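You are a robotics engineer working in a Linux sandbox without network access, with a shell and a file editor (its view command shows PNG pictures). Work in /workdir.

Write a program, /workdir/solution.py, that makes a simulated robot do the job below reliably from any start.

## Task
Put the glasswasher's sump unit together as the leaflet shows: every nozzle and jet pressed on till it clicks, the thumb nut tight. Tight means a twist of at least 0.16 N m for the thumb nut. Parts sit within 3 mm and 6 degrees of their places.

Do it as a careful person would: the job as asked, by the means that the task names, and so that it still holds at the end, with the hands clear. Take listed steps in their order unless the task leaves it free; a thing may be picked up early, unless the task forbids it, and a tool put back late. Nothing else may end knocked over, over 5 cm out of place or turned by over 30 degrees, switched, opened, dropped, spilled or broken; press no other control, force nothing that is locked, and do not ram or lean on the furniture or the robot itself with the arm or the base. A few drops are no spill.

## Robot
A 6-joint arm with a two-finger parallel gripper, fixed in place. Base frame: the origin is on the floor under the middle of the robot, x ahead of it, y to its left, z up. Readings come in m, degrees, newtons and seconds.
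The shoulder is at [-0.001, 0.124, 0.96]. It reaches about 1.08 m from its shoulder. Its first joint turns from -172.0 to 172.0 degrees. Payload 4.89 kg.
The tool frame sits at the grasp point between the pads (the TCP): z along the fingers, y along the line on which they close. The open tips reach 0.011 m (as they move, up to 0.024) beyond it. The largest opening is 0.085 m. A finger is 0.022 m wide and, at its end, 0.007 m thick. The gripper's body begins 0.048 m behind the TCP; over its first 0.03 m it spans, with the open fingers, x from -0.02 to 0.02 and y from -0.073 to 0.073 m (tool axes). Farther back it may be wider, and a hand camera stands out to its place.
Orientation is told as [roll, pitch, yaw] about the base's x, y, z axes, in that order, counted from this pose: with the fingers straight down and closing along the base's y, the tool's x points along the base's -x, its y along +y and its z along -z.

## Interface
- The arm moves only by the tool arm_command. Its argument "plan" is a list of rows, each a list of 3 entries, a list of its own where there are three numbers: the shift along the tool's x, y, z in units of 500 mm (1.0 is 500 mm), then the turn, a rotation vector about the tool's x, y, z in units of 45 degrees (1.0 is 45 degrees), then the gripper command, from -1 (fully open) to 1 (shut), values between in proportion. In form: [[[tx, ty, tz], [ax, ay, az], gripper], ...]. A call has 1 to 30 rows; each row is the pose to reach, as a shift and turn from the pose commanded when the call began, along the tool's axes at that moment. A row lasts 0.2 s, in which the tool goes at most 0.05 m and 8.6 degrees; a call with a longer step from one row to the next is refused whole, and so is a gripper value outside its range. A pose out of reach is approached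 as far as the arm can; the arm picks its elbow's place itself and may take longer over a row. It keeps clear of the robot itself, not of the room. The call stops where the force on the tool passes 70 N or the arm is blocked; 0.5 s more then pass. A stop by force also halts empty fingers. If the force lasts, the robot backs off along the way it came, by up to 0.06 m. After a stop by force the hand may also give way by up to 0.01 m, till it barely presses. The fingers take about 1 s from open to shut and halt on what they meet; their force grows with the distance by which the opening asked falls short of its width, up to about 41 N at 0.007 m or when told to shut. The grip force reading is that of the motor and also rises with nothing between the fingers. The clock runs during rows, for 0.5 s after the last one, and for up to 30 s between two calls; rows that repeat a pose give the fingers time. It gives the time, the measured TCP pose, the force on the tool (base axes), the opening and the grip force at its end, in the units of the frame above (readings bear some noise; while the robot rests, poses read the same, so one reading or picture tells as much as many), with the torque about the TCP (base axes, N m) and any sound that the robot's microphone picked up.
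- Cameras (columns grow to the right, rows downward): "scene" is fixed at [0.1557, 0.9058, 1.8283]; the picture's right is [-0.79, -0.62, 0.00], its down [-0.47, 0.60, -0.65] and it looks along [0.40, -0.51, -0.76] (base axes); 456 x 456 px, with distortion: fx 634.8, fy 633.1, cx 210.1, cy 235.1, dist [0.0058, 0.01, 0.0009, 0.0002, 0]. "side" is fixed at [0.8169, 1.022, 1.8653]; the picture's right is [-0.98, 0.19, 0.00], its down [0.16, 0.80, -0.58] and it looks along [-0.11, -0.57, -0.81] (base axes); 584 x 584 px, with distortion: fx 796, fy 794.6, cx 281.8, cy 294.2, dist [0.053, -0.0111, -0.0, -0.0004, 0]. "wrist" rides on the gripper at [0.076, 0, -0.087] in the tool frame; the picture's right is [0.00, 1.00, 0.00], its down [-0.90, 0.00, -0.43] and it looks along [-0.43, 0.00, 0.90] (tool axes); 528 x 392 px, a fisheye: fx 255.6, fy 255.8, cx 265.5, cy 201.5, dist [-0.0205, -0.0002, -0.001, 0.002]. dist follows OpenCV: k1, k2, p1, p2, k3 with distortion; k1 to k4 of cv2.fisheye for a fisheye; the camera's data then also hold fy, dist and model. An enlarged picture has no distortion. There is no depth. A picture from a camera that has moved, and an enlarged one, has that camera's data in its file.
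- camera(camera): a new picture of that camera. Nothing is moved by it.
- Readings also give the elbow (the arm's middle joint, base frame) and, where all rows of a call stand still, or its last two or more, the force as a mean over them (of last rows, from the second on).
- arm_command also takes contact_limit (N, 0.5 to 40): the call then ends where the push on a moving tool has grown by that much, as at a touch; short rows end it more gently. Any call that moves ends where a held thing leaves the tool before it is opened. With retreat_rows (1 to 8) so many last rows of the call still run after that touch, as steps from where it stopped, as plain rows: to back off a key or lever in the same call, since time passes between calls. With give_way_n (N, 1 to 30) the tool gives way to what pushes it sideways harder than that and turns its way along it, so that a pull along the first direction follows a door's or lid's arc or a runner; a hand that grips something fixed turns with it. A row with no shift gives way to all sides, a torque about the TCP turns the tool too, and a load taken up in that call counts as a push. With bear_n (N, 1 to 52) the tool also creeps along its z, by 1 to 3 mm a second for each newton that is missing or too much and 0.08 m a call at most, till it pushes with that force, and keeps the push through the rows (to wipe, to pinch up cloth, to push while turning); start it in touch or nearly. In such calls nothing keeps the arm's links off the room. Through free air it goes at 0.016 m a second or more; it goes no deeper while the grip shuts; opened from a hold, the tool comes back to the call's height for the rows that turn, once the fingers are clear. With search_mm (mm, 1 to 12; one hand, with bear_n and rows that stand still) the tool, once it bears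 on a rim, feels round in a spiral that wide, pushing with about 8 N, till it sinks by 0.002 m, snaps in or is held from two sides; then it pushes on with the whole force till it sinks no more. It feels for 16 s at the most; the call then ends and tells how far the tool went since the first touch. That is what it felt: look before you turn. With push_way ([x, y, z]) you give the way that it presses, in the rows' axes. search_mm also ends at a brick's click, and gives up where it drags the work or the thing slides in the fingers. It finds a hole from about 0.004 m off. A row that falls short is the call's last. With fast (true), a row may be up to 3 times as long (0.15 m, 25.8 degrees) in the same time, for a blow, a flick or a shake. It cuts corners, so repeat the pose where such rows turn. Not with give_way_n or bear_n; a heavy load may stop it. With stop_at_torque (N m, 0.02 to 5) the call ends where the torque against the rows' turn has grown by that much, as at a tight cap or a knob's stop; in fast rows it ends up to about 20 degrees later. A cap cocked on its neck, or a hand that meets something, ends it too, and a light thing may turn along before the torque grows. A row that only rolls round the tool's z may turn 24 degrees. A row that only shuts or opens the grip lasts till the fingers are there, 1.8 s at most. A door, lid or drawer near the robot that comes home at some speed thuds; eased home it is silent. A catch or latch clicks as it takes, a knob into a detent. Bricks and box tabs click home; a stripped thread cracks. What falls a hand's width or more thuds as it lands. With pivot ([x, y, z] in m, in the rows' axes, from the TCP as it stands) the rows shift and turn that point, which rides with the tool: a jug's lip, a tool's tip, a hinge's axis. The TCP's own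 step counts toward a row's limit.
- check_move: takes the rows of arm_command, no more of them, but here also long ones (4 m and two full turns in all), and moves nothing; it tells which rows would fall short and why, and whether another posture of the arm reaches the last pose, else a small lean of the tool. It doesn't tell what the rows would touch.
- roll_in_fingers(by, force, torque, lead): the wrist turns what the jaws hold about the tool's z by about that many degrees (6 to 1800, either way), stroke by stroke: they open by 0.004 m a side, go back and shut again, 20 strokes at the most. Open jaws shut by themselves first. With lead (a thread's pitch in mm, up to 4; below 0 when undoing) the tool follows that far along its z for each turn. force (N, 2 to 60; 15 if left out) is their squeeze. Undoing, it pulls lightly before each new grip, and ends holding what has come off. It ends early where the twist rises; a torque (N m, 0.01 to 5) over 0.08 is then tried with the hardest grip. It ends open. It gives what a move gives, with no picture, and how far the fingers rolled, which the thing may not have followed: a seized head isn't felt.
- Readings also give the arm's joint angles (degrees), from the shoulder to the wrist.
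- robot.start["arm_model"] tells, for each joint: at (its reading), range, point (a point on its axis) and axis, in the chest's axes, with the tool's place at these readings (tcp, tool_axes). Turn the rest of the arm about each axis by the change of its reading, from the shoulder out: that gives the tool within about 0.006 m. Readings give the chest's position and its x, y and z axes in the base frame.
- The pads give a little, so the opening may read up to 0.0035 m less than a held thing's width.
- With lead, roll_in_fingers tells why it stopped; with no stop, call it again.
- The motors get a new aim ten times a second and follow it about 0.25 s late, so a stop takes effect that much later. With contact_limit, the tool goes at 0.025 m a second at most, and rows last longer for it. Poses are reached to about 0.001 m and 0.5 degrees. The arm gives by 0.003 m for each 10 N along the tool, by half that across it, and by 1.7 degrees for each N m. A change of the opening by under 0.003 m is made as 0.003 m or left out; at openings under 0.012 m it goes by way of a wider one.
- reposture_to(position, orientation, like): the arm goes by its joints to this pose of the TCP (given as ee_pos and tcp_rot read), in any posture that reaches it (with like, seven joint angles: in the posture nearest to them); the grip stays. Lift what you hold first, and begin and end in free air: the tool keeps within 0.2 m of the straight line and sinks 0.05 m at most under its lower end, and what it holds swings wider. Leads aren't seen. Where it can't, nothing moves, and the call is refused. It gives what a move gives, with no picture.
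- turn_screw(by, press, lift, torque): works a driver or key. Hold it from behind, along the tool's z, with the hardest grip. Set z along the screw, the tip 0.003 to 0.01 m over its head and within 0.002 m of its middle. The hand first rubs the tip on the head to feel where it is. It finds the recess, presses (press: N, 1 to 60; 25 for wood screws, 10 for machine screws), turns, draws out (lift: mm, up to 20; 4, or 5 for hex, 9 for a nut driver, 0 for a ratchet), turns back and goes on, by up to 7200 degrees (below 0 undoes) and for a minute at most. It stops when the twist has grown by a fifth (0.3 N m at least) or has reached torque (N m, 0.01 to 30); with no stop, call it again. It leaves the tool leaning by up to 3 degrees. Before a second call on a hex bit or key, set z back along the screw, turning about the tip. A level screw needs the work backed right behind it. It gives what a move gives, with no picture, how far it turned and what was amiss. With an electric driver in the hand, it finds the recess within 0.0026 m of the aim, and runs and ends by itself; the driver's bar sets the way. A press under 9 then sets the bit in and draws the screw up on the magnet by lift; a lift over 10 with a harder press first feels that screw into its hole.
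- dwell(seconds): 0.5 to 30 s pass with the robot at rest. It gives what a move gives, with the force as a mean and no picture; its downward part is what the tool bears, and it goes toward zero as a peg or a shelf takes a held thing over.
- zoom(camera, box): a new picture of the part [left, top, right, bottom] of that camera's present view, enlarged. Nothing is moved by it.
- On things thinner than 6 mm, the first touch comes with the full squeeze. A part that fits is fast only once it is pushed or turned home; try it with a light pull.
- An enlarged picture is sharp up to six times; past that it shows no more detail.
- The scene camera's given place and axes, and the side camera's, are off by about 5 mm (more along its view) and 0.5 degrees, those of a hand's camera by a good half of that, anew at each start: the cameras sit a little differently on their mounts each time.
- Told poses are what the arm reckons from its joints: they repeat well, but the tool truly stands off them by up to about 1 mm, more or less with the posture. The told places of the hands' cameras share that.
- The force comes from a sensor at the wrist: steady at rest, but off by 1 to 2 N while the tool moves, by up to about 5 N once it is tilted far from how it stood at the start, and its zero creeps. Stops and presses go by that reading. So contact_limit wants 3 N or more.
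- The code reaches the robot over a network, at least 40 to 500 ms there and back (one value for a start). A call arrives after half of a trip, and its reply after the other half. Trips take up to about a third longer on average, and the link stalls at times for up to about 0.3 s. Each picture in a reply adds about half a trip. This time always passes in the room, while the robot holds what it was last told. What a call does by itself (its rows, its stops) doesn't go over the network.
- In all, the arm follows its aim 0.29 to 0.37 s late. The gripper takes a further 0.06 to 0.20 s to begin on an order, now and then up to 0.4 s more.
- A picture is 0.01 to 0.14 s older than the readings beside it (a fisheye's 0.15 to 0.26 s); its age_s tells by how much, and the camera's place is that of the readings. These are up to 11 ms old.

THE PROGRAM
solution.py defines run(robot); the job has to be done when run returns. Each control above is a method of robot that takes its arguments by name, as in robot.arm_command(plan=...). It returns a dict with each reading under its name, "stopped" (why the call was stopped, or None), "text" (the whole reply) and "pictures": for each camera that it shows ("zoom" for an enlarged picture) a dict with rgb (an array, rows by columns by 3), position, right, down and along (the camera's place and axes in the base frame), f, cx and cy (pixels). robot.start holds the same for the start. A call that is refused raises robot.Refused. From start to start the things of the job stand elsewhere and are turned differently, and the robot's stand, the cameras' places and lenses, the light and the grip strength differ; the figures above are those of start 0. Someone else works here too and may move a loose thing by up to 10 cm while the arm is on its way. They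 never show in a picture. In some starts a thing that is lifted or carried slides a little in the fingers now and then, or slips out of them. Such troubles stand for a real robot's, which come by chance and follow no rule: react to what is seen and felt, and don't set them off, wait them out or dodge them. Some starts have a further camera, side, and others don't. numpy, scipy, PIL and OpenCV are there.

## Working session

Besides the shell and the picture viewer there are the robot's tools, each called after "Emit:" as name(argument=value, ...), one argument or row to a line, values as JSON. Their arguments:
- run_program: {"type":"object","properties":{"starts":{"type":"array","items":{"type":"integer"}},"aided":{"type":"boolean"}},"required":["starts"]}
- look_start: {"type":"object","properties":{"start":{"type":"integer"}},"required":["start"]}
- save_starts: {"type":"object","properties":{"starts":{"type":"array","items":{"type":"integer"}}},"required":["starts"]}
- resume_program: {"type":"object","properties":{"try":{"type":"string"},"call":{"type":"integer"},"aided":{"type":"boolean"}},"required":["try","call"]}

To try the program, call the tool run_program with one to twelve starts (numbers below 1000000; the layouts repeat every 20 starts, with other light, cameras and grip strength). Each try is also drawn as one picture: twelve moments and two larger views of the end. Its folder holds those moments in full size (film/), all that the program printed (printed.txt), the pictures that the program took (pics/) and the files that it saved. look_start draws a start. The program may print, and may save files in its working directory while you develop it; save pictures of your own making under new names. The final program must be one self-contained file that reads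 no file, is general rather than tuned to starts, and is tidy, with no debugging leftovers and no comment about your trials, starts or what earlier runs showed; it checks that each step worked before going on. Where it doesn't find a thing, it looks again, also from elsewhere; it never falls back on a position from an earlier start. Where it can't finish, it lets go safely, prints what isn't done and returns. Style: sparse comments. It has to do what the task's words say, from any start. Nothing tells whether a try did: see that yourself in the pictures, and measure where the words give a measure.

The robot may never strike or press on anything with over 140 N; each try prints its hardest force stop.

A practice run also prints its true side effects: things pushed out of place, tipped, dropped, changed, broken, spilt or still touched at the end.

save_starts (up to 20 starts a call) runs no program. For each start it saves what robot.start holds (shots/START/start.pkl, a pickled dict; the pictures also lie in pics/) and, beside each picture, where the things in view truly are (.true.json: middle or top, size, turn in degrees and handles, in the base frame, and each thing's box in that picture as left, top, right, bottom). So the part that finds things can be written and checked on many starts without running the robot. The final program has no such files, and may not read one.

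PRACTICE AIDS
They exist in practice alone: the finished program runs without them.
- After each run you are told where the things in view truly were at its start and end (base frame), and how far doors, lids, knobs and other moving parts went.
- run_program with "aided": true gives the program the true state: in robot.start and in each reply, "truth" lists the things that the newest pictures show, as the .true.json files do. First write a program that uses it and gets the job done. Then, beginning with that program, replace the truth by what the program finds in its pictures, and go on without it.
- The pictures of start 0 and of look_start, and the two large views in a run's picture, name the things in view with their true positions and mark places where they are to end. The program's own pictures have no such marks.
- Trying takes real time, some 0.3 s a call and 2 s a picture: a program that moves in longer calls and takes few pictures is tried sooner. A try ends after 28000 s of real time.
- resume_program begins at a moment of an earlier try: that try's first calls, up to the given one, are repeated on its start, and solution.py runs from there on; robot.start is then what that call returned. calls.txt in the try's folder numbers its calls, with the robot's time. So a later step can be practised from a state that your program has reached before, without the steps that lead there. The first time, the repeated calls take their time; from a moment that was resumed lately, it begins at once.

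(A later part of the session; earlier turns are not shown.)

```bash
cd /workdir && sed -n 1,420p src/g_job.py
```

```text
# From the best to the worst: the hand's lean, how far off the fingers' middle a part is taken, and whether over a rim.
STANCES = [(0, inset * MM, False) for inset in (0, 3, -3, 6, -6, 38, -38)] + [(0, 0, True)] + [
    stance for lean, inset in ((10, 3), (18, 5), (25, 6), (33, 6), (42, 7), (52, 8)) for way in (1, -1)
    for stance in ((way * lean, way * inset * MM, False), (way * lean, 0, True))]
LEANS = np.arange(-60, 39, 2)


class Job:
    def __init__(self, robot):
        self.robot, self.arm = robot, Arm(robot)
        self.place = self.room = self.taken_at = None
        self.last_seen, self.fumbles = self.arm.aim.at, 0
        self.loose, self.rails, self.misses, self.tried = [], [], [], []
        self.fitted, self.visited, self.fast = {}, set(), set()

    # Getting about

    def blocks(self, but=None):
        plate = self.room.plate
        posts = [(FILTER_SEAT, 0.03, SOCKET_RIM), (PIPE_SEAT, 0.021, SOCKET_RIM),
                 (np.zeros(3), 0.018, SHOULDER), (np.zeros(3), 0.008, SHAFT_END), (np.zeros(3), 0.005, SPINDLE_TOP)]
        return ([Block(plate.shifted(at), (r, r), height, r) for at, r, height in posts]
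                + [self.room.slab()] + self.room.trays + self.room.fences + self.rails
                + [block for part in self.known() if part is not but for block in part.obstacles()])

    def clearance(self, poses, opening, blocks, load=np.zeros((0, 3))):
        """The least room that hand, wrist and load have at these poses; more is asked far from the fingertips."""
        joints = [self.arm.joints(pose) for pose in poses]
        if any(housings is None for housings in joints):
            return -1.0
        hull = np.vstack([hand_points(opening), load])
        margins = np.r_[np.clip(-0.12 * hull[:, 2], 0, 0.012), [HOUSING + 0.015] * 3]
        points = np.array([np.vstack([pose.point(hull), housings]) for pose, housings in zip(poses, joints)])
        if (points[..., 2] - margins)[:, margins > 0].min() < self.room.table + TRAY_FLOOR:
            return -1.0
        return min((block.distance(points) - margins).min() for block in blocks)

    def roomiest(self, choices, opening, load=np.zeros((0, 3)), blocks=None):
        """Of several lists of poses, the one with room for the hand and little turning to do, and that room."""
        arm, blocks = self.arm, blocks or self.blocks()
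        rooms = np.array([self.clearance(poses, opening, blocks, load) for poses in choices])
        twists = np.array([arm.twist(poses[0]) for poses in choices])
        k = np.argmax(np.minimum(rooms, 0.012) - 1e-5 * (np.abs(twists) + np.abs(twists - arm.twist(arm.aim))))
        return choices[k], rooms[k]

    def load(self):
        if not self.arm.held:
            return np.zeros((0, 3))
        hull = [grid(block.pose.point(UP * z), block.pose.axes, *np.add(block.half, 1e-4), min(block.half))
                for block in self.arm.held.blocks() for z in (0, block.height)]
        return np.vstack([points.reshape(-1, 3) for points in hull])

    def in_reach(self, pose):
        """The pose, drawn level towards the robot as far as the arm needs."""
        inward = unit((self.arm.base - pose.at) * [1, 1, 0])
        drawn = (Pose(pose.at + inward * pull, pose.axes) for pull in np.arange(0, 0.3, 0.01))
        return next((nearer for nearer in drawn if self.arm.joints(nearer) is not None), pose)

    def routes(self, goal):
        """Ways up, across and down to the goal, the low and straight ones first."""
        arm, start = self.arm, self.arm.aim
        swing = heading(goal.at - arm.base) - heading(start.at - arm.base) + arm.twist(goal) - arm.twist(start)
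        swing += wrap(heading(goal.axes[:, 1]) - heading(start.axes[:, 1]) - swing)
        for z in np.arange(0, 0.26, 0.03) + max(start.at[2], goal.at[2]):
            first, last = (self.in_reach(end.at_height(z)) for end in (start, goal))
            rise, fall = (self.in_reach(end.raised(min(z - end.at[2], 0.04))) for end in (start, goal))
            halfway = level(swing / 2) @ start.axes
            yield [rise, first, Pose((first.at + last.at) / 2, halfway), last, fall]
            for middle in (last.at, first.at, np.append(self.place.point([-0.1, -0.1, 0])[:2], z)):
                yield [rise, first, *(Pose(middle, axes) for axes in (start.axes, halfway, goal.axes)), last, fall]

    def travel(self, goal):
        arm = self.arm
        if not self.room:
            return self.go(arm.aim.at_height(max(arm.aim.at[2], goal.at[2])), goal)
        hand = arm.width() if arm.held else arm.opening, self.blocks(), self.load()
        wanted = np.clip(self.clearance([self.in_reach(arm.aim.raised(0.04)), goal], *hand) - 0.002, 0, 0.02)
        for rise, *between, fall in self.routes(goal):
            rows = arm.rows([rise, *between, fall, goal], 0.015)
            if self.clearance(rows[len(arm.rows([rise], 0.015)) - 1:], *hand) > wanted:
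                return self.go(rise, *between, *(fall.towards(goal, share) for share in (0, 0.35, 0.7, 1)))
        raise Retry("no free way")

    def go(self, *route, **options):
        if not self.arm.move(*route, **options):
            raise Retry("the hand was held up on its way")

    # Looking

    def vantage(self, point, height):
        """Takes the camera above a point on the table."""
        axes = hand_axes(heading(self.place.axes[:, 0]))
        eyes = (point + (self.place.at - point) * k + UP * height for k in np.arange(0, 1, 0.05))
        for pose in (self.in_reach(self.arm.with_eye_at(eye, axes)) for eye in eyes):
            if not self.room or self.clearance([pose], WIDEST, self.blocks()) > 0.02:
                return self.travel(pose)
        raise Retry("no place to look from")

    def calibrate(self, plate):
        """Corrects the hand camera's mounting from views of the spindle; gives the plate, or None if it moved."""
        arm, tip, views = self.arm, plate.point(UP * SPINDLE_TOP), []
        for yaw, lean, ahead, height in CALIBRATION:
            axes = hand_axes(heading(self.place.axes[:, 0]) + yaw, lean)
            pose = Pose(tip - axes @ [ahead, 0, height], axes)
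            if arm.joints(pose) is not None:
                self.go(pose, rest=2)
                views.append(arm.look(tip - UP * 0.012, 0.02))
                if fit(views[-1], SPINDLE, plate, 0.012, rise=0.003).quality < 0.25:
                    return None
        mount, plate, misfit = solve_mount(views, plate)
        note("misfit", misfit, len(views))
        if misfit < 0.0004:
            arm.mount = mount
            return plate
        return None

    def find_place(self):
        """Finds the trays in the first pictures or, failing that, in new ones from higher up."""
        arm, pictures = self.arm, self.robot.start["pictures"]
        self.place = find_workplace([View(pictures[camera]) for camera in ("scene", "wrist")])
        for swing in (0, -20, 40):
            if self.place is None:
                self.go(arm.aim.at_height(arm.base[2] + 0.25).swung(arm.base, swing))
                self.place = find_workplace([View(arm.picture(camera)) for camera in pictures])
        return self.place is not None

    def find_room(self):
        arm = self.arm
        for y in (0, 0, 0.06, -0.06, 0):
            self.vantage(self.place.point([-0.08, y, 0]), 0.42)
            plate = find_plate(arm.look(self.place.point([-0.03, y, 0]), 0.2))
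            plate = plate and self.calibrate(plate)
            if plate:
                break
        else:
            raise Failed("the sump plate wasn't found")
        self.place.at[2] = plate.at[2]
        tiles = []
        for y in (-0.28, 0, 0.28):
            self.vantage(self.place.point([-0.06, y, 0]), 0.44)
            middles = [self.place.point([x, 1.25 * y, 0]) for x in (-0.07, 0.17)]
            tiles += [(arm.look(middle, 0.21), middle) for middle in middles]
        self.room = Room([view for view, _ in tiles], self.place, plate)
        self.loose = strongest([part for view, middle in tiles for part in spot(view, self.room, middle, 0.28)],
                               lambda part: part.pose.at)
        for kind in KINDS:
            self.muster(kind)
        self.rails = [Block(Pose(part.pose.at, self.place.axes).raised(-RAIL_HEIGHT), RAILS_HALF, RAIL_HEIGHT)
                      for part in self.loose if part.kind is RING]
        return True

    def known(self):
        return [*self.loose, *self.fitted.values()]

    def missing(self, kind):
        return sum(part.kind is kind for part in self.known()) < kind.count

    def scan(self, kind, above, middle):
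        """Looks from above one point at the patch of table around another; gives what might be a missing part."""
        arm, room = self.arm, self.room
        arm.opening = WIDEST
        self.vantage(above, 0.36)
        view = arm.look(middle, 0.18)

        def is_new(at):
            return room.is_open(at) and not any(part.in_sight(view.eye, at - view.eye) for part in self.known())

        spots = [(room.landing(view, ray, kind.height / 2) + UP * kind.height / 2, score)
                 for ray, score in hints(view, kind, middle, 0.24)]
        for at, score in [(at, score) for at, score in spots if is_new(at)][:3]:
            pose = recognise(arm.look(at, kind.span() + 0.04), room, kind, at)
            part = Part(kind, pose, pose.quality + score - 0.2 * sum(apart(at, old) < 0.03 for old in self.tried))
            note(f"scan {kind.name} {part.score:.2f}", part.pose, Pose(at, np.eye(3)))
            if is_new(part.middle()) and pose.quality > max(0.4, 0.85 - score):
                yield part

    def search(self, kind):
        """Looks for a missing part around where it was last, then all over the table and in under the arms."""
        last, found = np.append(self.last_seen[:2], self.room.table), []
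        looks = [[self.place.point([x, y, 0])] * 2 for x in (-0.12, 0.15) for y in np.linspace(-0.42, 0.36, 4)]
        looks += [self.room.plate.point(np.outer([0.14, 0.02], [x, y, 0])) for x in (-1, 1) for y in (-1, 1)]
        looks = [(last, last)] + sorted(looks, key=lambda look: apart(look[0], last))
        for part in (part for look in looks for part in self.scan(kind, *look)):
            found.append(part)
            if part.score > 1.2:
                break
        if found:
            self.loose.append(max(found, key=lambda part: part.score))
            self.tried.append(self.loose[-1].middle())
        return bool(found)

    def muster(self, kind):
        while self.missing(kind) and self.search(kind):
            pass

    def sight_plate(self, view, search):
        """The plate, from two of its three posts or the parts on them, or None where no two agree."""
        plate, found = self.room.plate, []
        for post, bare in POSTS:
            tops = [(part.kind.shape, part.pose, np.zeros(3)) for part in self.fitted.values()
                    if apart(part.pose.at, plate.point(post)) < 0.01 and (bare is not SPINDLE or part.kind is NUT)]
            shape, pose, offset = tops[-1] if tops else (bare, plate, post)
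            seen = fit(view, shape, slide(view, shape, pose, search), 0.012)
            note("post", seen, pose)
            found += [(post, seen.shifted(offset))] * bool(seen.quality > (0.45 if search < 0.02 else 0.58))
        for (a, seen_a), (b, seen_b) in combinations(sorted(found, key=lambda mark: -mark[1].quality), 2):
            if abs(apart(seen_a.at, seen_b.at) - apart(a, b)) < 0.003:
                axes = level(heading(seen_a.at - seen_b.at) - heading(a - b))
                return Pose((seen_a.at + seen_b.at - axes @ (a + b)) / 2, axes).at_height(plate.at[2])
        return None

    def find_unit(self):
        """Measures anew where the plate is and how the arms on it are turned."""
        room = self.room
        for x, y, search in ((-0.04, 0, 0.015), (-0.04, 0, 0.12), (-0.08, 0.07, 0.12), (0.02, -0.07, 0.12)):
            self.vantage(room.plate.point([x, y, 0]), 0.42)
            view = self.arm.look(room.plate.point([0, 0, 0.08]), 0.16 + search / 2)
            plate = self.sight_plate(view, search)
            if plate:
                break
        else:
            raise Retry("the sump plate wasn't found again")
        note("plate", plate, room.plate)
        if max(apart(plate.point(post), room.plate.point(post)) for post, _ in POSTS) > 0.0025:
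            for part in self.fitted.values():
                part.pose = plate @ room.plate.inverse() @ part.pose
            room.plate = plate
        for part in self.fitted.values():
            if part.kind.pegs:
                self.find_swing(view, part)
        return view

    def find_swing(self, view, rotor):
        """Measures how an arm is turned on the spindle."""
        shape = [seat.kind.shape[0].moved(seat.offset) if seat in self.fitted else seat.guide[0]
                 for seat in LEAFLET if seat.carrier is rotor.kind]
        seen = Pose(rotor.pose.at, rotor.pose.axes, 0.35)
        for yaw in sorted(np.arange(-180, 180, 2), key=abs):
            seen = best([seen, fit(view, shape, rotor.pose.swung(rotor.pose.at, yaw), 0.002, spin=3)])
            if seen.quality > 0.6 and abs(yaw) > 4:
                break
        note("swing", seen, rotor.pose)
        self.swing(rotor.kind, wrap(heading(seen.axes[:, 0]) - heading(rotor.pose.axes[:, 0])))

    def swing(self, kind, yaw):
        """Notes that an arm has turned on the spindle, with all that is on it."""
        for seat, part in self.fitted.items():
            if kind in (seat.kind, seat.carrier):
                part.pose = part.pose.swung(self.room.plate.at, yaw)

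    def swing_to(self, seat, at):
        """Notes that an arm has turned so that the peg of this seat is there."""
        hub = self.room.plate.at
        self.swing(seat.carrier, wrap(heading(at - hub) - heading(self.target(seat).at - hub)))

    # Taking

    def grips(self, part, lean, inset, over_rim):
        """The hand's poses on a part in one stance, each with the part's width between the fingers."""
        kind, slant = part.kind, tilt(part.pose.axes)
        width = kind.width if part.stands() else kind.height if kind.pegs else 2 * kind.radius
        ways = [(yaw, width) for yaw in range(0, 360, 10)]
        tips = part.pose.point(UP * kind.hold_at)
        if not part.stands():
            tips = part.middle() - UP * (0.002 if kind.pegs else 0.012)
        floor = self.room.floor(part.middle())
        if abs(inset) > 0.03:
            along, inset = part.pose.axes[:, 0] * inset, 0
            ways = [(heading(along), kind.bar.width if part.stands() else kind.bar.height)] if kind.pegs else []
            tips += along
        elif kind.pegs:
            ways = [(heading(part.pose.axes[:, 0]) + yaw, width) for yaw in (0, 180)]
        elif 12 < slant < 168:
            ways = [(heading(part.pose.axes[:, 2]) + yaw, width) for yaw in (0, 180)]
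            ways += [(yaw + 90, kind.height) for yaw, _ in ways if abs(slant - 90) < 12]
        corner = (0.011 - abs(inset)) * np.sin(np.radians(abs(lean)))
        tips[2] = max(tips[2] + corner, floor + 0.0012 + max(corner, 0.008 * over_rim))
        if tips[2] > part.middle()[2] + (kind.height / 2 - 0.0015 if abs(slant - 90) > 55 else -0.001):
            return []
        return [(Pose(tips, hand_axes(yaw, lean)).shifted([-inset, 0, -tip_reach(width)]), width) for yaw, width in ways]

    def has_missed(self, pose, near):
        """Whether the fingers have failed before in about that pose."""
        return any(apart(pose.at, miss.at) < near and angle(pose.axes[:, 2], miss.axes[:, 2]) < 20
                   and abs(wrap(angle(pose.axes[:, 1], miss.axes[:, 1]), 180)) < 25 for miss in self.misses)

    def grasp(self, part):
        """The room, pose, opening and width of the grip that has the most room, and helps to right a fallen part."""
        arm, options = self.arm, [(-np.inf, -np.inf, None, 0, 0)]
        blocks = [block for block in self.blocks(part) if block.height > 0.06 or block.distance(part.top()) < 0.4]
        wanted = 0.003 * (1 + sum(apart(miss.at, part.middle()) < 0.03 + part.kind.radius for miss in self.misses))
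        gaps = (0.007, 0.003) if part.stands() else (0.012, 0.007, 0.003)
        for lean, inset, over_rim in STANCES:
            for pose, width in self.grips(part, lean, inset, over_rim):
                if self.has_missed(pose, 0.002):
                    continue
                way_in = [pose.raised(z) for z in (0.002 * over_rim, 0.02, 0.04, 0.06)]
                shut = self.clearance(way_in[:1], width, blocks)
                for gap in gaps if shut > 0 else ():
                    free = min(shut, self.clearance(way_in, width + 2 * gap, blocks))
                    merit = min(free, wanted + 0.001) + 0.03 * min(free, 0.04) + 0.2 * (gap - min(abs(inset), 0.01))
                    merit -= 6e-5 * abs(lean) + 0.0005 * over_rim + 6e-6 * abs(arm.twist(pose))
                    if not part.stands():
                        merit -= 2e-4 * min(tilt(hand_axes(0, last) @ pose.axes.T @ part.pose.axes) for last in LEANS)
                    options.append((merit, free, pose, width + 2 * gap, width))
            _, free, pose, opening, width = max(options, key=lambda option: option[0])
            if free > wanted and part.stands():
                break
        note("grasp", *((round(tilt(-pose.axes)), ((pose.inverse() @ part.pose).at * 1000).round().tolist(), free) if pose else ()))
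        return free, pose, opening, width

    def examine(self, part):
        """The loose part as a close look shows it."""
        kind = part.kind
        view = self.arm.look(part.middle(), min(kind.span(), 0.09) + 0.04)
        if kind.pegs and not part.stands():
            seen = fit(view, kind.flank(), part.pose, 0.008, rise=0.0005, spin=2)
            seen.quality = agreement(view, kind.flank(), seen)
        else:
            seen = fit(view, kind.shape, part.pose, 0.008, rise=0.0005, spin=2 if kind.pegs else 0)
        if seen.quality < 0.55 or tilt(seen.axes) > 6:
            other = recognise(view, self.room, kind, part.middle())
            note("other", other, seen)
            seen = other if other.quality > max(seen.quality + 0.08, 0.45) else seen
        note("seen", seen, part.pose)
        if seen.quality < 0.38:
            raise Retry(f"the {kind.name} isn't where it was")
        return Part(kind, seen)

    def pick(self, part, pose, opening, width):
        kind, arm = part.kind, self.arm
        self.last_seen, arm.opening = part.middle(), opening
        above = 2 * part.middle()[2] - part.bottom()[2] - pose.point(hand_points(width))[:, 2].min()
        over = pose.raised(above + 0.03)
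        way_in = [ahead(over, [x, 0, 0]) for x in (0.05, 0.025, 0)]
        if kind not in (NOZZLE, JET) or not part.stands() or self.clearance(way_in, opening, self.blocks()) < 0.006:
            way_in = [over]
        self.travel(way_in[0])
        self.loose.remove(part)
        seen = self.examine(part)
        shift = seen.middle() - part.middle()
        skew = wrap(angle(seen.pose.axes[:, 2], part.pose.axes[:, 2]), 180 if kind in EITHER_WAY_UP else 360)
        if np.hypot(*shift[:2]) > 0.004 or abs(shift[2]) > 0.003 or abs(skew) > 10:
            self.loose = [seen] + [other for other in self.loose if apart(other.middle(), seen.middle()) > 0.011]
            raise Retry(f"the {kind.name} doesn't lie as it seemed")
        pose = Pose(pose.at + shift * [1, 1, 0], pose.axes)
        if way_in[1:]:
            self.go(over, rest=0)
        arm.settle(pose.raised(above + 0.006))
        short = arm.lower(pose, step=0.004)
        if short > 0.002 and not (part.stands() and above - short > 0.006):
            self.loose.append(seen)
            self.misses.append(pose)
            raise Retry("the fingers met something")
        arm.jaws(0)
        if not -0.002 < arm.width() - width < (0.006 if kind.pegs else 0.002):
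            arm.jaws(opening)
            self.misses.append(pose)
            raise Retry(f"the fingers didn't get the {kind.name}")
        arm.held = Part(kind, arm.pose().inverse() @ seen.pose)
        arm.held.pose.at[1] -= arm.held.middle()[1]
        self.taken_at, self.fumbles, self.tried = arm.aim, 0, []
        self.go(arm.aim.raised(0.04), step=0.015, rest=0)

    def strokes(self, part, blocks, height):
        """The hand's ways on which a corner of the shut fingers pushes a part along the plate and into the open."""
        middle, span, lengths = part.middle(), part.kind.span(), np.arange(0, 0.27, 0.01)
        for yaw in heading(self.room.plate.axes[:, 0]) + np.add.outer([0, 90, 180, 270], [0, -1, 1]).ravel():
            way, across, _ = level(yaw).T
            room = np.min([block.distance(middle + np.outer(lengths, way)) for block in blocks], 0)
            out = np.argmax(room > span + 0.015)
            if out and room[:out].min() > min(room[0], part.kind.radius) - 0.001:
                path = middle + np.outer(np.linspace(-0.008, lengths[out], 6) - span - 0.008, way)
                for about, lean, aside in product((-90, 90), (-54, -36, 36), np.arange(-3, 4, 1.5) * MM):
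                    hand = Pose(across * aside, hand_axes(yaw + about, lean))
                    hand = hand.shifted([-0.011 * np.sign(lean), 0, -tip_reach(0)])
                    yield [Pose(hand.at + [x, y, height], hand.axes) for x, y, _ in path]

    def rake(self, part):
        """Pushes a part out of a cramped spot, if there is a way to."""
        arm, blocks, top = self.arm, self.blocks(part), 2 * part.middle()[2] - part.bottom()[2]
        for depth in (0.009, 0.007, 0.005, 0.003):
            choices = [way for way in self.strokes(part, blocks, top - depth) if not self.has_missed(way[0], 0.001)]
            stroke, room = self.roomiest(choices, 0, blocks=blocks) if choices else (None, 0)
            note("rake", room, depth)
            if room > 0.0012:
                arm.opening = 0
                self.travel(stroke[0].raised(0.04))
                arm.settle(stroke[0].raised(0.015))
                self.misses.append(stroke[0])
                short = arm.lower(stroke[0].raised(-0.001))
                arm.move(stroke[0].raised(short), stroke[-1].raised(short), step=0.005, contact_limit=10)
                self.loose.remove(part)
                self.last_seen = part.middle() + arm.aim.at - stroke[0].at
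                raise Retry(f"the {part.kind.name} had to be pushed out of a cramped spot")

    def take(self, kind):
        note("----", kind.name)
        self.muster(kind)
        parts = [part for part in self.loose if part.kind is kind]
        if not parts:
            raise Failed(f"no {kind.name} is to be seen")
        for part in sorted(parts, key=lambda part: apart(part.pose.at, self.room.plate.at)):
            free, *grip = self.grasp(part)
            if free < 0.001 and self.make_way(part):
                free, *grip = self.grasp(part)
            if free < 0.001 * (self.fumbles - 2) and free < 0.004 and not kind.pegs:
                self.rake(part)
            if free > -np.inf:
                return self.pick(part, *grip)
        self.loose, self.misses = [part for part in self.loose if part.kind is not kind], []
        raise Retry(f"there is no room to take the {kind.name}")

    def check_held(self):
        """Measures how the part sits in the fingers."""
        arm, kind = self.arm, self.arm.held.kind
        hand = arm.pose()
        guess = Part(kind, hand @ arm.held.pose)
```

```bash
cd /workdir && sed -n 420,820p src/g_job.py
```

```text
        guess = Part(kind, hand @ arm.held.pose)
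        view = arm.look(guess.middle(), 0.09 if kind.pegs else kind.radius + 0.014)
        if kind.pegs:
            seen = fit_bar(view, kind.shape, guess.pose, 0.012)
        else:
            guesses = [guess.pose.turned(guess.top(), turn(hand.axes[:, 1] * np.radians(pitch)), UP * z * MM)
                       for pitch in (0, -6, 6, -13, 13) for z in range(-9, 10, 3)]
            seen = best_fit(view, kind.shape, guesses, 0.012, rise=0.003, sway=5)
        note("held", hand.inverse() @ seen, arm.held.pose)
        if kind in (NOZZLE, JET):
            still = fit(view, kind.shape, guess.pose, 0.002, sway=2)
            note("still", hand.inverse() @ still, arm.held.pose)
            if apart(still.at, guess.pose.at) < 0.0013 and still.quality > max(seen.quality - 0.15, 0.35):
                return
        if seen.quality > 0.35:
            arm.held.pose = hand.inverse() @ seen

    def held_well(self, seat):
        """Whether the part sits in the fingers so that it can be fitted; pressing and screwing ask for more."""
        pose, kind = self.arm.held.pose, seat.kind
        slid = pose.at[2] - tip_reach(kind.width) - kind.hold_at
        if self.fumbles > (4 if kind.pegs else 1) or seat.proud and abs(self.arm.width() - kind.width) > 0.002:
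            return False
        if not seat.proud:
            return tilt(-pose.axes) < 35 and (slid > -0.004 or bool(kind.pegs))
        return tilt(-pose.axes) < 6 and abs(pose.at[0]) < 0.0045 and abs(slid) < 0.0025

    def let_go(self, top):
        """Opens the fingers gently, draws them back and lifts them over the given height."""
        arm, width = self.arm, self.arm.width()
        arm.held, self.last_seen = None, arm.aim.at
        for gap in (0.004, 0.012):
            arm.jaws(width + gap)
        back = arm.aim.shifted([0, 0, -0.03 if abs(arm.aim.axes[2, 1]) > 0.5 else 0])
        self.go(back, back.at_height(top + 0.04), step=0.02, rest=0)

    def leave_at(self, home):
        """Lowers the held part till it touches, at about that pose of the hand, and lets it go."""
        self.travel(home.raised(0.025))
        self.go(home.raised(0.012), step=0.01, rest=0)
        self.arm.lower(home.raised(-0.008), 3, 0.0015)
        self.let_go(home.at[2] + 0.02)

    def set_down(self):
        """Puts the held part on a free spot of a tray, as upright as the hand can lean for it."""
        arm, held = self.arm, self.arm.held
        spots = np.vstack([grid(tray.pose.point(UP * TRAY_FLOOR), tray.pose.axes, *tray.half, 0.02).reshape(-1, 3)
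                           for tray in self.room.trays])
        free = np.min([block.distance(spots) / (4 if block in self.room.fences else 1) for block in self.blocks()], 0)
        far = np.linalg.norm(spots - self.place.point([0 if held.kind.pegs else -0.1, 0, 0]), axis=1)
        spots = spots[np.argsort(0.05 * far - np.minimum(free, 0.06))[:120 if held.kind.pegs else 8]]
        hands = [Pose(np.zeros(3), turn([roll, 0, 0]) @ hand_axes(0, lean))
                 for roll in np.radians([0] + [-48, 48] * bool(held.kind.pegs)) for lean in LEANS]

        def unrest(hand):
            axes = hand.axes @ held.pose.axes
            return tilt(axes) + 0.2 * tilt(-hand.axes) + 100 * abs(axes[2, 0]) * bool(held.kind.pegs)

        for hand in sorted(hands, key=unrest):
            under = Part(held.kind, hand @ held.pose).bottom()
            under[2] = min(under[2], hand.point(hand_points(arm.width()))[:, 2].min())
            for near in np.split(spots, len(spots) // 8):
                homes = [Pose(at, level(yaw)) @ Pose(-under, hand.axes) for at in near for yaw in range(0, 360, 15)]
                choices = [[pose, pose.raised(0.06)] for pose in homes if not self.has_missed(pose, 0.06)]
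                if not choices:
                    continue
                (home, _), room = self.roomiest(choices, arm.width() + 0.012, self.load())
                if room > 0.004:
                    note("set down", round(tilt(-hand.axes)), round(tilt(hand.axes @ held.pose.axes)), room)
                    self.misses.append(home)
                    self.leave_at(home)
                    return self.misses.remove(home)
        raise Failed(f"there is no room to set the {held.kind.name} down")

    # Fitting

    def carrier(self, seat):
        return next((part.pose for part in self.fitted.values() if part.kind is seat.carrier), self.room.plate)

    def target(self, seat):
        return self.carrier(seat) @ Pose(seat.offset, level(seat.yaw))

    def askew(self, kind):
        """By how many degrees an arm is turned out of the line that the leaflet shows."""
        seat = next(seat for seat in self.fitted if seat.kind is kind)
        return wrap(heading(self.fitted[seat].pose.axes[:, 0]) - heading(self.target(seat).axes[:, 0]), 180)

    def arc(self, hand, yaw):
        """The way of a hand that turns round the spindle."""
        return [hand.swung(self.room.plate.at, share) for share in np.linspace(0, yaw, 2 + int(abs(yaw)))]

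    def lead(self, kind, yaw):
        """Turns an arm whose bar, nozzle or jet is between the fingers."""
        arc = self.arc(self.arm.aim, yaw)
        if self.clearance(arc, self.arm.width(), [self.room.slab()] + self.room.fences) > 0:
            self.go(*arc)
            self.swing(kind, yaw)

    def turn_arm(self, kind, yaw):
        """Takes an arm's bar at an outer peg and turns it."""
        arm, width = self.arm, kind.bar.width
        arm.opening = width + 0.02
        grips = [self.target(seat) @ Pose(UP * (tip_reach(width) - 0.008), hand_axes(way))
                 for seat in LEAFLET if seat.carrier is kind and abs(seat.offset[0]) > 0.1 for way in (0, 180)]
        others = [block for seat, part in self.fitted.items() if kind not in (seat.kind, seat.carrier)
                  for block in part.blocks()] + self.room.fences
        (grip, *_), _ = self.roomiest([self.arc(grip, yaw) for grip in grips], arm.opening, blocks=others)
        self.travel(grip.raised(0.04))
        if arm.lower(grip, 3, 0.004) < 0.002:
            arm.jaws(0)
        caught = abs(arm.width() - width) < 0.004
        if caught:
            self.lead(kind, yaw)
        self.let_go(grip.at[2])
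        if not caught:
            self.find_unit()
            raise Retry(f"the {kind.name} isn't turned as it was")

    def make_way(self, part):
        """Turns the arms broadside to a part that has fallen under them; tells whether one was turned."""
        hub, turned = self.room.plate.at, False
        for rotor in [other for other in self.fitted.values() if other.kind.pegs and apart(part.middle(), hub) < 0.2]:
            askew, most = self.askew(rotor.kind), 50 if rotor.kind is WASH_ARM else 90
            wanted = wrap(askew + heading(part.middle() - hub) + 90 - heading(rotor.pose.axes[:, 0]), 180)
            yaw = np.clip(wanted, -most, most) - askew
            if abs(yaw) > 10:
                self.turn_arm(rotor.kind, yaw)
                turned = True
        return turned

    def draw_near(self, seat):
        """Turns an arm whose peg is beyond the hand's reach."""
        top = self.target(seat).point(UP * 0.06)
        if seat.sag and self.arm.joints(Pose(top, hand_axes(heading(top - self.arm.base), -3))) is None:
            self.turn_arm(seat.carrier, 60 - self.askew(seat.carrier))

    def bring(self, seat):
        """Looks at the seat, takes the part over it and looks at that too; gives the part's pose when it is home."""
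        arm, kind, carrier, target = self.arm, seat.kind, self.carrier(seat), self.target(seat)
        in_line = heading(arm.held.pose.axes[1]) - 90
        choices = []
        for yaw in (0, 180) if kind.pegs else (-in_line, 180 - in_line) if seat.sag else range(0, 360, 10):
            home = target.swung(target.at, yaw) @ arm.held.pose.inverse()
            aside = ahead(home, [0.05, 0, 0.05] if seat.sag else [0.03, 0.035 * bool(kind.pegs), seat.mouth + 0.03])
            choices.append([home.raised(0.015), self.in_reach(home.raised(0.1)), self.in_reach(aside)])
        (home, _, aside), room = self.roomiest(choices, kind.width + 0.012, np.linspace(arm.lens.eye, [0.02, 0, 0], 12))
        note("room", room)
        if room < -0.002:
            raise Retry(f"there is no room to fit the {kind.name} as it is held")
        self.visited.add(seat)
        self.travel(aside)
        view = arm.look(target.point(UP * seat.mouth), kind.radius + 0.014)
        seen = fit(view, seat.guide, carrier, 0.012, rise=0.0003)
        note("seat", seen, carrier)
        at = seen.at_height(carrier.at[2]).point(seat.offset)
        found = seen.quality > (0.58 if seat.sag else 0.45)
        if found and seat.sag:
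            self.swing_to(seat, at)
        if not found or apart(at, self.target(seat).at) > 0.003 and not self.fumbles:
            self.find_unit()
            raise Retry(f"the seat of the {kind.name} isn't where it was")
        target = Pose(at, home.axes @ arm.held.pose.axes)
        self.travel((target @ arm.held.pose.inverse()).raised(seat.mouth + 0.018))
        self.check_held()
        return target

    def tipped(self, seat, target):
        """A part's pose on its peg, leaning as the arm does under a push."""
        along, across, _ = self.carrier(seat).axes.T * np.radians(seat.sag)
        return Pose(target.at + 0.01 * along, turn(across) @ target.axes)

    def insert(self, seat, home):
        """Lowers the part over its guide; where it catches on the rim, it is tried a little to each side."""
        arm, lowest, caught = self.arm, home.at[2], home.at[2] + seat.mouth - 0.006
        if seat.guide is SPINDLE:
            lowest = max(lowest, self.room.table + SPINDLE_TOP - PALM + 0.004)
            caught -= SPINDLE_TOP - SHAFT_END
        arm.settle(home.raised(seat.mouth + 0.005), 0.0003 if seat.sag else 0.0007)
        for k in range(9):
            aim = Pose(home.at + level(137.5 * k)[:, 0] * 0.0005 * np.sqrt(k), home.axes).at_height(lowest - 0.0015)
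            left = arm.lower(aim, 4 if seat.proud else 4 + k / 2, 0.003 if seat.mouth > 0.03 else 0.0015) - 0.0015
            if left > 0.002 and arm.pose().at[2] < caught and not seat.proud:
                left = arm.lower(aim.raised(-0.002), 12) - 0.0035
            note("left", left)
            if left < seat.proud + 0.003:
                return
            self.go(arm.aim.raised(0.003), rest=0)
        self.go(home.raised(seat.mouth + 0.015), step=0.005)
        raise Retry(f"the {seat.kind.name} didn't go on")

    def press(self, seat, home):
        """Pushes down in steps, against the arm's drift, till it clicks or the part slides in the fingers.
        Gives the hand's last pose, raised by what the peg gave way."""
        arm, clicks = self.arm, self.arm.clicks
        way = UP + DRIFT * unit((home.at - arm.base) * [1, 1, 0])
        for _ in range(14):
            before = arm.force()[2]
            push = 0.5 * (arm.pose().at - home.at) * [1, 1, 0] + way * (0.007 if before < 10 else 0.003)
            stopped = not arm.move(Pose(arm.aim.at - push, home.axes), step=0.004, rest=0)
            force = arm.force()[2]
            deepest = arm.pose().raised(np.radians(seat.sag) * seat.offset[0] * (0.81 + force / 72))
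            slides = arm.held and 12 < before > force - 0.3
            if stopped or arm.clicks > clicks or slides or force > HARDEST_PRESS or deepest.at[2] < home.at[2] - 0.004:
                break
        self.go(home.at_height(arm.pose().at[2]), step=0.008, rest=0)
        note("clicked", arm.clicks - clicks, deepest.at[2] - home.at[2])
        if arm.clicks > clicks:
            self.fast.add(seat)
            arm.held = None
        return deepest

    def ease_off(self, seat, hand):
        """Lets the tipped arm rise till it is level."""
        self.go(hand.at_height(self.arm.pose().at[2] + np.radians(seat.sag) * seat.offset[0]), step=0.003)

    def press_on(self, seat, target):
        """Presses the held nozzle or jet onto its peg; it is let go only once the peg is inside."""
        arm, kind, grip = self.arm, seat.kind, self.arm.held.pose.inverse()
        tipped = self.tipped(seat, target)
        self.insert(seat, Pose(target.at, tipped.axes) @ grip)
        deepest = self.press(seat, tipped @ grip)
        self.ease_off(seat, target @ grip)
        if seat in self.fast:
            self.lead(seat.carrier, -self.askew(seat.carrier))
        else:
            self.check_held()
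            depth = target.at[2] + seat.mouth - (deepest @ arm.held.pose).at[2]
            note("depth", depth)
            if not 0.0027 < depth < seat.mouth + 0.002 or tilt((arm.pose() @ arm.held.pose).axes) > 12:
                self.go(arm.aim.raised(0.02), step=0.002)
                raise Retry(f"the {kind.name} missed its peg")
        self.let_go(target.at[2] + seat.proud + kind.height)

    def over(self, seat, pose, opening, tips):
        """Takes the hand over a part on its guide; gives its pose with the fingertips that high on the part."""
        yaws = (0, 180) if seat.sag else range(0, 360, 20)
        homes = [pose @ Pose(UP * (tips + tip_reach(opening)), hand_axes(yaw)) for yaw in yaws]
        above = seat.proud + seat.kind.height - tips
        (top, _), _ = self.roomiest([[home.raised(above), home.raised(0.1)] for home in homes], opening)
        self.arm.opening = opening
        self.travel(top.raised(0.02))
        self.arm.settle(top.raised(0.005))
        return top.raised(-above)

    def push_home(self, seat):
        """Presses a nozzle or jet that stands on its peg with the fingertips."""
        home = self.over(seat, self.tipped(seat, self.target(seat)), 0, seat.kind.height)
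        self.arm.lower(home)
        if abs(self.press(seat, home).at[2] - home.at[2]) < 0.0015:
            self.fast.add(seat)
        self.ease_off(seat, home)
        self.go(self.arm.aim.raised(0.02), step=0.005, rest=0)

    def screw_on(self, seat):
        """Turns the nut between the fingers till it is tight, then feels whether it has come all the way down."""
        arm, target = self.arm, self.target(seat)
        arm.held = None
        tight = any(arm.screw(NUT_TORQUE) for _ in range(4))
        self.let_go(target.at[2] + seat.proud + NUT.height)
        proud = arm.lower(self.over(seat, target, 0, NUT.height).raised(-0.004)) - 0.004
        note("nut proud", proud)
        self.go(arm.aim.raised(0.02), step=0.01, rest=0)
        if tight and abs(proud) < 0.0025:
            self.fast.add(seat)

    def put(self, seat):
        target = self.bring(seat)
        self.fast.discard(seat)
        if not self.held_well(seat):
            raise Retry(f"the {seat.kind.name} has slid in the fingers")
        if seat.sag:
            return self.press_on(seat, target)
        self.insert(seat, target @ self.arm.held.pose.inverse())
        if seat.kind is NUT:
            return self.screw_on(seat)
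        self.let_go(target.at[2] + max(seat.kind.height, seat.mouth))

    def inspect(self, seat):
        """Looks aslant at a seat, from up to three sides; gives the pose of the part that is on its guide, if any."""
        arm, kind, target, way = self.arm, seat.kind, self.target(seat), np.array([-0.75, 0, 1])
        top, first = target.point(UP * kind.height), heading(arm.aim.axes[:, 1]) - 90
        depth = self.room.table + SPINDLE_TOP + 0.15 - top[2]
        sight = arm.lens.eye + np.outer(np.arange(0, depth - 0.03, 0.008), way)
        guesses = [target.raised(z) for z in np.arange(0, seat.mouth + 0.001, 0.002)]
        arm.opening = WIDEST
        for side in (0, 120, -120):
            choices = [[Pose(top, hand_axes(first + side + yaw)).shifted(-arm.lens.eye - way * depth)]
                       for yaw in range(-60, 61, 20)]
            (pose,), room = self.roomiest(choices, WIDEST, sight)
            if room > 0:
                self.travel(pose)
                view = arm.look(top + UP * seat.mouth / 2, kind.radius + 0.012 + seat.mouth / 3)
                seen = best_fit(view, kind.shape[:1], guesses, 0.008 if seat.sag else 0.002, rise=0.0005, sway=3)
                note("inspect " + kind.name, seen, target)
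                saturation = np.median(hsv(view.colours(grid(top - UP * 0.014, np.eye(3), 0.015, 0.015, MM)))[1])
                if seen.quality > 0.43 and (kind is not STRAINER or saturation < 0.4):
                    return seen
        return None

    def step(self, seat):
        """One go at a seat, from wherever the last go left off; tells whether its part is home."""
        arm, kind, target = self.arm, seat.kind, self.target(seat)
        seen = self.inspect(seat) if seat in self.visited and not arm.held else None
        if seen is None:
            self.visited.discard(seat)
            if not arm.held:
                self.draw_near(seat)
                self.take(kind)
            if self.held_well(seat):
                self.put(seat)
            else:
                self.set_down()
        elif seat.sag and seat not in self.fast:
            self.swing_to(seat, seen.at)
            self.push_home(seat)
        elif kind is NUT and seat not in self.fast:
            arm.lower(self.over(seat, target.at_height(seen.at[2]), NUT.width + 0.012, NUT.hold_at))
            self.screw_on(seat)
        elif seen.at[2] - target.at[2] > 0.004 and not seat.proud:
            self.loose.append(Part(kind, seen))
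            self.take(kind)
        else:
            self.fitted[seat] = Part(kind, target)
        return seat in self.fitted

    def review(self):
        """Looks the unit over from above and sets its arms in line; tells whether they were."""
        self.arm.opening = WIDEST
        view = self.find_unit()
        askew = [kind for kind in (RINSE_ARM, WASH_ARM) if abs(self.askew(kind)) > 0.9]
        note("askew", [round(float(self.askew(kind)), 1) for kind in (RINSE_ARM, WASH_ARM)])
        for kind in askew:
            self.turn_arm(kind, -self.askew(kind))
        for seat in [seat for seat in self.fitted if seat.proud and not askew]:
            seen = fit(view, seat.kind.shape, self.fitted[seat].pose, 0.004)
            note("final " + seat.kind.name, seen, self.fitted[seat].pose)
            if seen.quality < 0.4:
                del self.fitted[seat]
        return not askew

    # The whole job

    def recover(self):
        """Lifts the hand till it and its load are clear."""
        arm, blocks, load = self.arm, self.blocks(), self.load()
        opening = arm.width() if arm.held else WIDEST
        if not arm.held and arm.opening == 0 and arm.width() > 0.003:
            arm.jaws(arm.width() + 0.008)
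        poses = [self.in_reach(arm.aim.raised(z)) for z in np.arange(0.03, 0.15, 0.01)]
        arm.move(next((pose for pose in poses if self.clearance([pose], opening, blocks, load) > 0.01), poses[0]), step=0.01)

    def persist(self, failure, goes, task, *arguments):
        """Has so many goes at a task, till it tells that it is done."""
        troubled = False
        for _ in range(goes):
            try:
                if troubled and self.room:
                    self.recover()
                troubled = False
                if task(*arguments):
                    return
            except Retry as trouble:
                note("RETRY", trouble)
                print("Trying again:", trouble)
                troubled, self.fumbles = True, self.fumbles + 1
                if isinstance(trouble, Slipped):
                    self.last_seen = self.arm.aim.at
        raise Failed(failure)

    def assemble(self):
        self.persist("the trays weren't found", 2, self.find_place)
        self.persist("the table couldn't be looked over", 3, self.find_room)
        for _ in range(3):
            for seat in LEAFLET:
                if seat not in self.fitted:
                    self.persist(f"the {seat.kind.name} couldn't be fitted", 20, self.step, seat)
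            self.persist("the arms don't stay in line", 6, self.review)
            if len(self.fitted) == len(LEAFLET):
                return
        raise Failed("not all parts are to be seen in their places")

    def withdraw(self):
        """Puts a held part back where it was taken and lifts the hand clear."""
        if self.room:
            self.recover()
            if self.arm.held:
                self.leave_at(self.taken_at)
        return True


def run(robot):
    job = Job(robot)
    try:
        job.assemble()
    except Failed as failure:
        print(f"Not done: {failure}.")
        print("Not fitted:", ", ".join(seat.kind.name for seat in LEAFLET if seat not in job.fitted) or "nothing")
        with suppress(Failed):
            job.persist("the hand isn't clear", 3, job.withdraw)
```

```bash
cd /workdir && cat src/f_arm.py; cat dev/n.sh dev/c.sh dev/build.sh dev/x_debug.py
```

```text
WIDEST = 0.085
PALM = 0.048
HOUSING = 0.048
STIFFNESS = 10 / 0.003
DRIFT = 0.1
CALIBRATION = [(90, 0, 0.03, 0.17), (90, 0, 0, 0.035), (90, 0, 0.076, 0.035), (0, 0, 0.076, 0.035), (0, -22, 0.02, 0.04),
               (0, 20, 0.02, 0.04), (0, 0, 0, 0.035), (-90, 0, 0, 0.035), (-90, 0, 0.076, 0.035), (-90, 0, 0.03, 0.17)]


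def tip_reach(opening):
    """How far the fingertips stand beyond the TCP; they swing on links."""
    return np.sqrt(0.0571 ** 2 - (opening / 2 - 0.0053) ** 2) - 0.0326


def hand_points(opening):
    """Points on the hull of fingers, gripper and camera, in tool axes."""
    tip, y = tip_reach(opening), opening / 2
    half = [(x, y + out, tip) for x in np.linspace(-0.011, 0.011, 7) for out in (0, 0.0035, 0.007)]
    half += [(x, y + out, tip - back) for x in (-0.011, 0, 0.011)
             for out, back in np.array([(10, 3), (13, 6), (13, 9), (13, 12), (14, 16), (14, 20), (16, 35)]) * MM]
    half += [(x, out, z) for x in (-0.018, 0.018) for out, z in (
        (y + 0.032, tip - 0.044), ((y + 0.105) / 2, -0.05), (0.073, -0.08), (0.02, -PALM))]
    half += [(x, 0.016, z) for x in (-0.054, 0.07, 0.099) for z in (-0.083, -0.118)]
    half += [(0.04 * np.cos(a), 0.04 * np.sin(a), z) for a in np.linspace(0, np.pi, 5) for z in (-0.1, -0.18)]
    return np.vstack([half, np.multiply(half, [1, -1, 1])])


def ahead(hand, offset):
    """The hand, shifted away from its camera's side, to its left, and up."""
    return Pose(hand.at + level(heading(hand.axes[:, 1]) - 90) @ offset, hand.axes)


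class Arm:
    """Moves the hand to poses in the base frame and takes pictures with its camera; held is posed in tool axes."""

    def __init__(self, robot):
        self.robot = robot
        self.reading = robot.start
        self.aim = self.pose()
        self.opening, self.clicks, self.held = WIDEST, 0, None
        self.mount = np.zeros(6)
        self.lens = View(robot.start["pictures"]["wrist"])
        self.lens.eye = (self.lens.eye - self.aim.at) @ self.aim.axes
        self.lens.axes = self.lens.axes @ self.aim.axes
        model = robot.start["arm_model"]
        points, across = np.array([*model["point"], model["tcp"]]), np.array(model["axis"][1])
        self.base = points[0] + robot.start["chest position"]
        self.offset, self.wrist_offset = (points[6] - points[0]) @ across, (points[5] - points[4]) @ across
        self.upper_arm, self.forearm = (np.linalg.norm(np.cross(points[i + 1] - points[i], across)) for i in (2, 3))
        self.wrist_length, self.hand_length = (abs((points[7] - points[5]) @ model["axis"][i]) for i in (5, 6))

    def pose(self):
        rotation = Rotation.from_euler("xyz", self.reading["tcp_rot"], degrees=True)
        return Pose(np.array(self.reading["ee_pos"]), rotation.as_matrix() @ hand_axes(0))

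    def force(self):
        return np.array(self.reading["contact_force"])

    def width(self):
        return self.reading["gripper_width"]

    def twist(self, pose):
        """The hand's yaw, counted from the direction in which the arm reaches out."""
        out = pose.at - self.base
        swing = heading(out) - np.degrees(np.arcsin(min(self.offset / np.hypot(*out[:2]), 1)))
        return wrap(heading(pose.axes[:, 1]) - 90 - swing)

    def joints(self, pose):
        """The middles of the wrist's three housings, or None where the pose is out of reach."""
        wrist = pose.point([0, 0, -self.hand_length])
        out = wrist - self.base
        if np.hypot(*out[:2]) < 2 * self.offset or abs(self.twist(pose)) > 160:
            return None
        across = level(heading(out) - np.degrees(np.arcsin(self.offset / np.hypot(*out[:2]))))[:, 1]
        second = wrist - self.wrist_length * unit(np.cross(pose.axes[:, 2], across))
        stretch = np.linalg.norm(np.cross(second - self.base, across)) / (self.upper_arm + self.forearm)
        if not 0.2 < stretch < 0.988:
            return None
        return np.array([wrist, second + 0.02 * across, second - (self.wrist_offset + 0.04) * across])

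    def call(self, control, **arguments):
        try:
            reply = control(**arguments)
        except self.robot.Refused as refusal:
            raise Retry(f"the robot refused: {refusal}") from refusal
        self.clicks += any(sound in str(reply.get("heard")) for sound in ("snap", "click"))
        return reply

    def command(self, poses, **limits):
        """Runs through the poses, one to a row; tells whether it got to the last."""
        grip = float(np.clip(1 - 2 * self.opening / WIDEST, -1, 1))
        for first in range(0, len(poses), 30):
            rows = poses[first:first + 30]
            plan = [[((p.at - self.aim.at) @ self.aim.axes / 0.5).tolist(),
                     (Rotation.from_matrix(self.aim.axes.T @ p.axes).as_rotvec(degrees=True) / 45).tolist(), grip]
                    for p in rows]
            self.reading = self.call(self.robot.arm_command, plan=plan, **limits)
            self.aim, now = rows[-1], self.pose()
            give = 0.007 + 2 * np.linalg.norm(self.force()) / STIFFNESS
            if self.held and self.width() < 0.003:
                kind, self.held, self.aim = self.held.kind, None, now
                raise Slipped(f"the {kind.name} slipped out of the fingers")
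            if self.reading["stopped"] or np.linalg.norm(now.at - self.aim.at) > give:
                self.aim = now
                return False
        return True

    def rows(self, stops, step):
        poses = [self.aim]
        for stop in stops:
            start = poses[-1]
            degrees = np.degrees(Rotation.from_matrix(stop.axes @ start.axes.T).magnitude())
            count = int(max(np.linalg.norm(stop.at - start.at) / step, degrees / 8) + 0.999)
            poses += [start.towards(stop, k / count) for k in range(1, count + 1)]
        return poses[1:] or [stops[-1]]

    def move(self, *stops, step=0.04, rest=1, **limits):
        return self.command(self.rows(stops, step) + [stops[-1]] * rest, **limits)

    def settle(self, pose, within=0.0007):
        """Moves the free hand there, and corrects the aim, as the robot never tells its commanded pose."""
        foot = self.held.pose.at if self.held else np.zeros(3)
        for k in range(12):
            if not self.move(*[pose.raised(0.002)] * bool(k), pose, step=0.008):
                raise Retry("the hand was held up")
            now = self.pose()
            self.aim = pose.towards(now, 0.5)
            skew = Rotation.from_matrix(now.axes @ pose.axes.T).magnitude()
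            if apart(now.point(foot), pose.point(foot)) < within and np.degrees(skew) < 0.6:
                break
        note("settle", k, apart(now.point(foot), pose.point(foot)))

    def lower(self, pose, limit=4, step=0.002):
        """Goes down to the pose, or till the push has grown by limit; tells how far above it the hand is."""
        if not self.move(pose.at_height(self.aim.at[2]), pose, step=step, contact_limit=limit):
            if "row's line" in self.reading["text"]:
                self.aim = pose.at_height(self.aim.at[2])
        return self.pose().at[2] - pose.at[2]

    def jaws(self, opening):
        self.opening = float(np.clip(opening, 0, WIDEST))
        self.command([self.aim])

    def screw(self, torque):
        """Turns the nut between the fingers on for a while; tells whether its twist rose to the torque."""
        self.reading = self.call(self.robot.roll_in_fingers, by=1800, force=20, torque=torque, lead=THREAD_PITCH / MM)
        self.aim, self.opening = self.pose(), self.width()
        return "rose to the torque" in self.reading["text"]

    def picture(self, camera):
        return self.call(self.robot.camera, camera=camera)["pictures"][camera]

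    def look(self, point, radius):
        """An enlarged picture of the ball with that radius around the point."""
        now = self.pose()
        point = (point - now.at) @ now.axes
        size = np.array(self.lens.rgb.shape[1::-1])
        angle = np.arctan(radius / np.linalg.norm(point - self.lens.eye))
        half = int(np.clip(self.lens.focal[0] * angle, size[0] / 12, size[1] / 2))
        middle = np.clip(self.lens.project(point), half, size - half).astype(int)
        box = [*(middle - half).tolist(), *(middle + half).tolist()]
        return View(self.call(self.robot.zoom, camera="wrist", box=box)["pictures"]["zoom"], self.mount)

    def with_eye_at(self, eye, axes):
        return Pose(eye - axes @ self.lens.eye, axes)


#!/bin/bash
# usage: n.sh dir from to [pattern]
awk -v a=$2 -v b=$3 -v p="^# (${4:-rake|scan|grasp|seen|other|RETRY|----|set down})" '/^[0-9]/{c=$1} $0~p{if(c>=a&&c<=b)print c, $0}' /workdir/runs/$1/log.txt | sed 's/, / /g;s/ # / /' | cut -c1-130
#!/bin/bash
# usage: c.sh dir fromcall tocall [width]
a=$(grep -n "^$2 " /workdir/runs/$1/log.txt | cut -d: -f1); b=$(grep -n "^$3 " /workdir/runs/$1/log.txt | cut -d: -f1)
/workdir/dev/log.sh $1 $a $((b+2)) ${4:-200}
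#!/bin/bash
cd /workdir; cat src/*.py "$@" > solution.py; python3 -m py_compile solution.py


import pickle, re, time
_LOG = open("log.txt", "w")
def note(*a):
    out = []
    if len(a) == 3 and isinstance(a[1], Pose):
        r = Rotation.from_matrix(a[1].axes @ a[2].axes.T).as_rotvec(degrees=True)
        out = [a[0], f"q={a[1].quality:.2f} at={np.round(a[1].at*1000,1).tolist()} d={np.round((a[1].at-a[2].at)*1000,1).tolist()} r={np.round(r,1).tolist()}"]
    else:
        out = [f"{x*1000:.1f}" if isinstance(x, (float, np.floating)) else str(x) for x in a]
    print("#", *out, file=_LOG, flush=True)

class _Spy:
    def __init__(self, robot):
        self._r, self.start, self.Refused, self.n = robot, robot.start, robot.Refused, 0
    def __getattr__(self, name):
        def call(**k):
            r = getattr(self._r, name)(**k); self.n += 1
            arg = {a: (len(b) if a == "plan" else b) for a, b in k.items() if a not in ("camera", "box")}
            if "ee_pos" in r and name not in ("zoom", "camera"):
                extra = [l for l in r["text"].splitlines() if not re.match(r"(time_s|ee_pos|tcp_rot|contact_force|moment|gripper_width|grip_force|joint angles|elbow|chest)", l)]
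                print(self.n, name.replace("arm_command", "mv"), *[f"{a}={b}" for a, b in arg.items()], f"t={r['time_s']:.0f}", np.round(np.array(r["ee_pos"]) * 1000, 1).tolist(), np.round(r["tcp_rot"], 1).tolist(), "F", np.round(r["contact_force"], 1).tolist(), "M", np.round(r["moment"], 2).tolist(), f"w={r['gripper_width']*1000:.1f}", "|", " ".join(extra), file=_LOG, flush=True)
            else:
                print(self.n, name, file=_LOG, flush=True)
            return r
        return call

_run = run
_Job = Job
_jobs = []
class Job(_Job):
    def __init__(self, robot):
        super().__init__(robot); _jobs.append(self)
def run(robot):
    t = time.process_time()
    try:
        _run(_Spy(robot))
    finally:
        note("mount", _jobs[0].arm.mount.tolist(), "cpu", int(time.process_time() - t))
```

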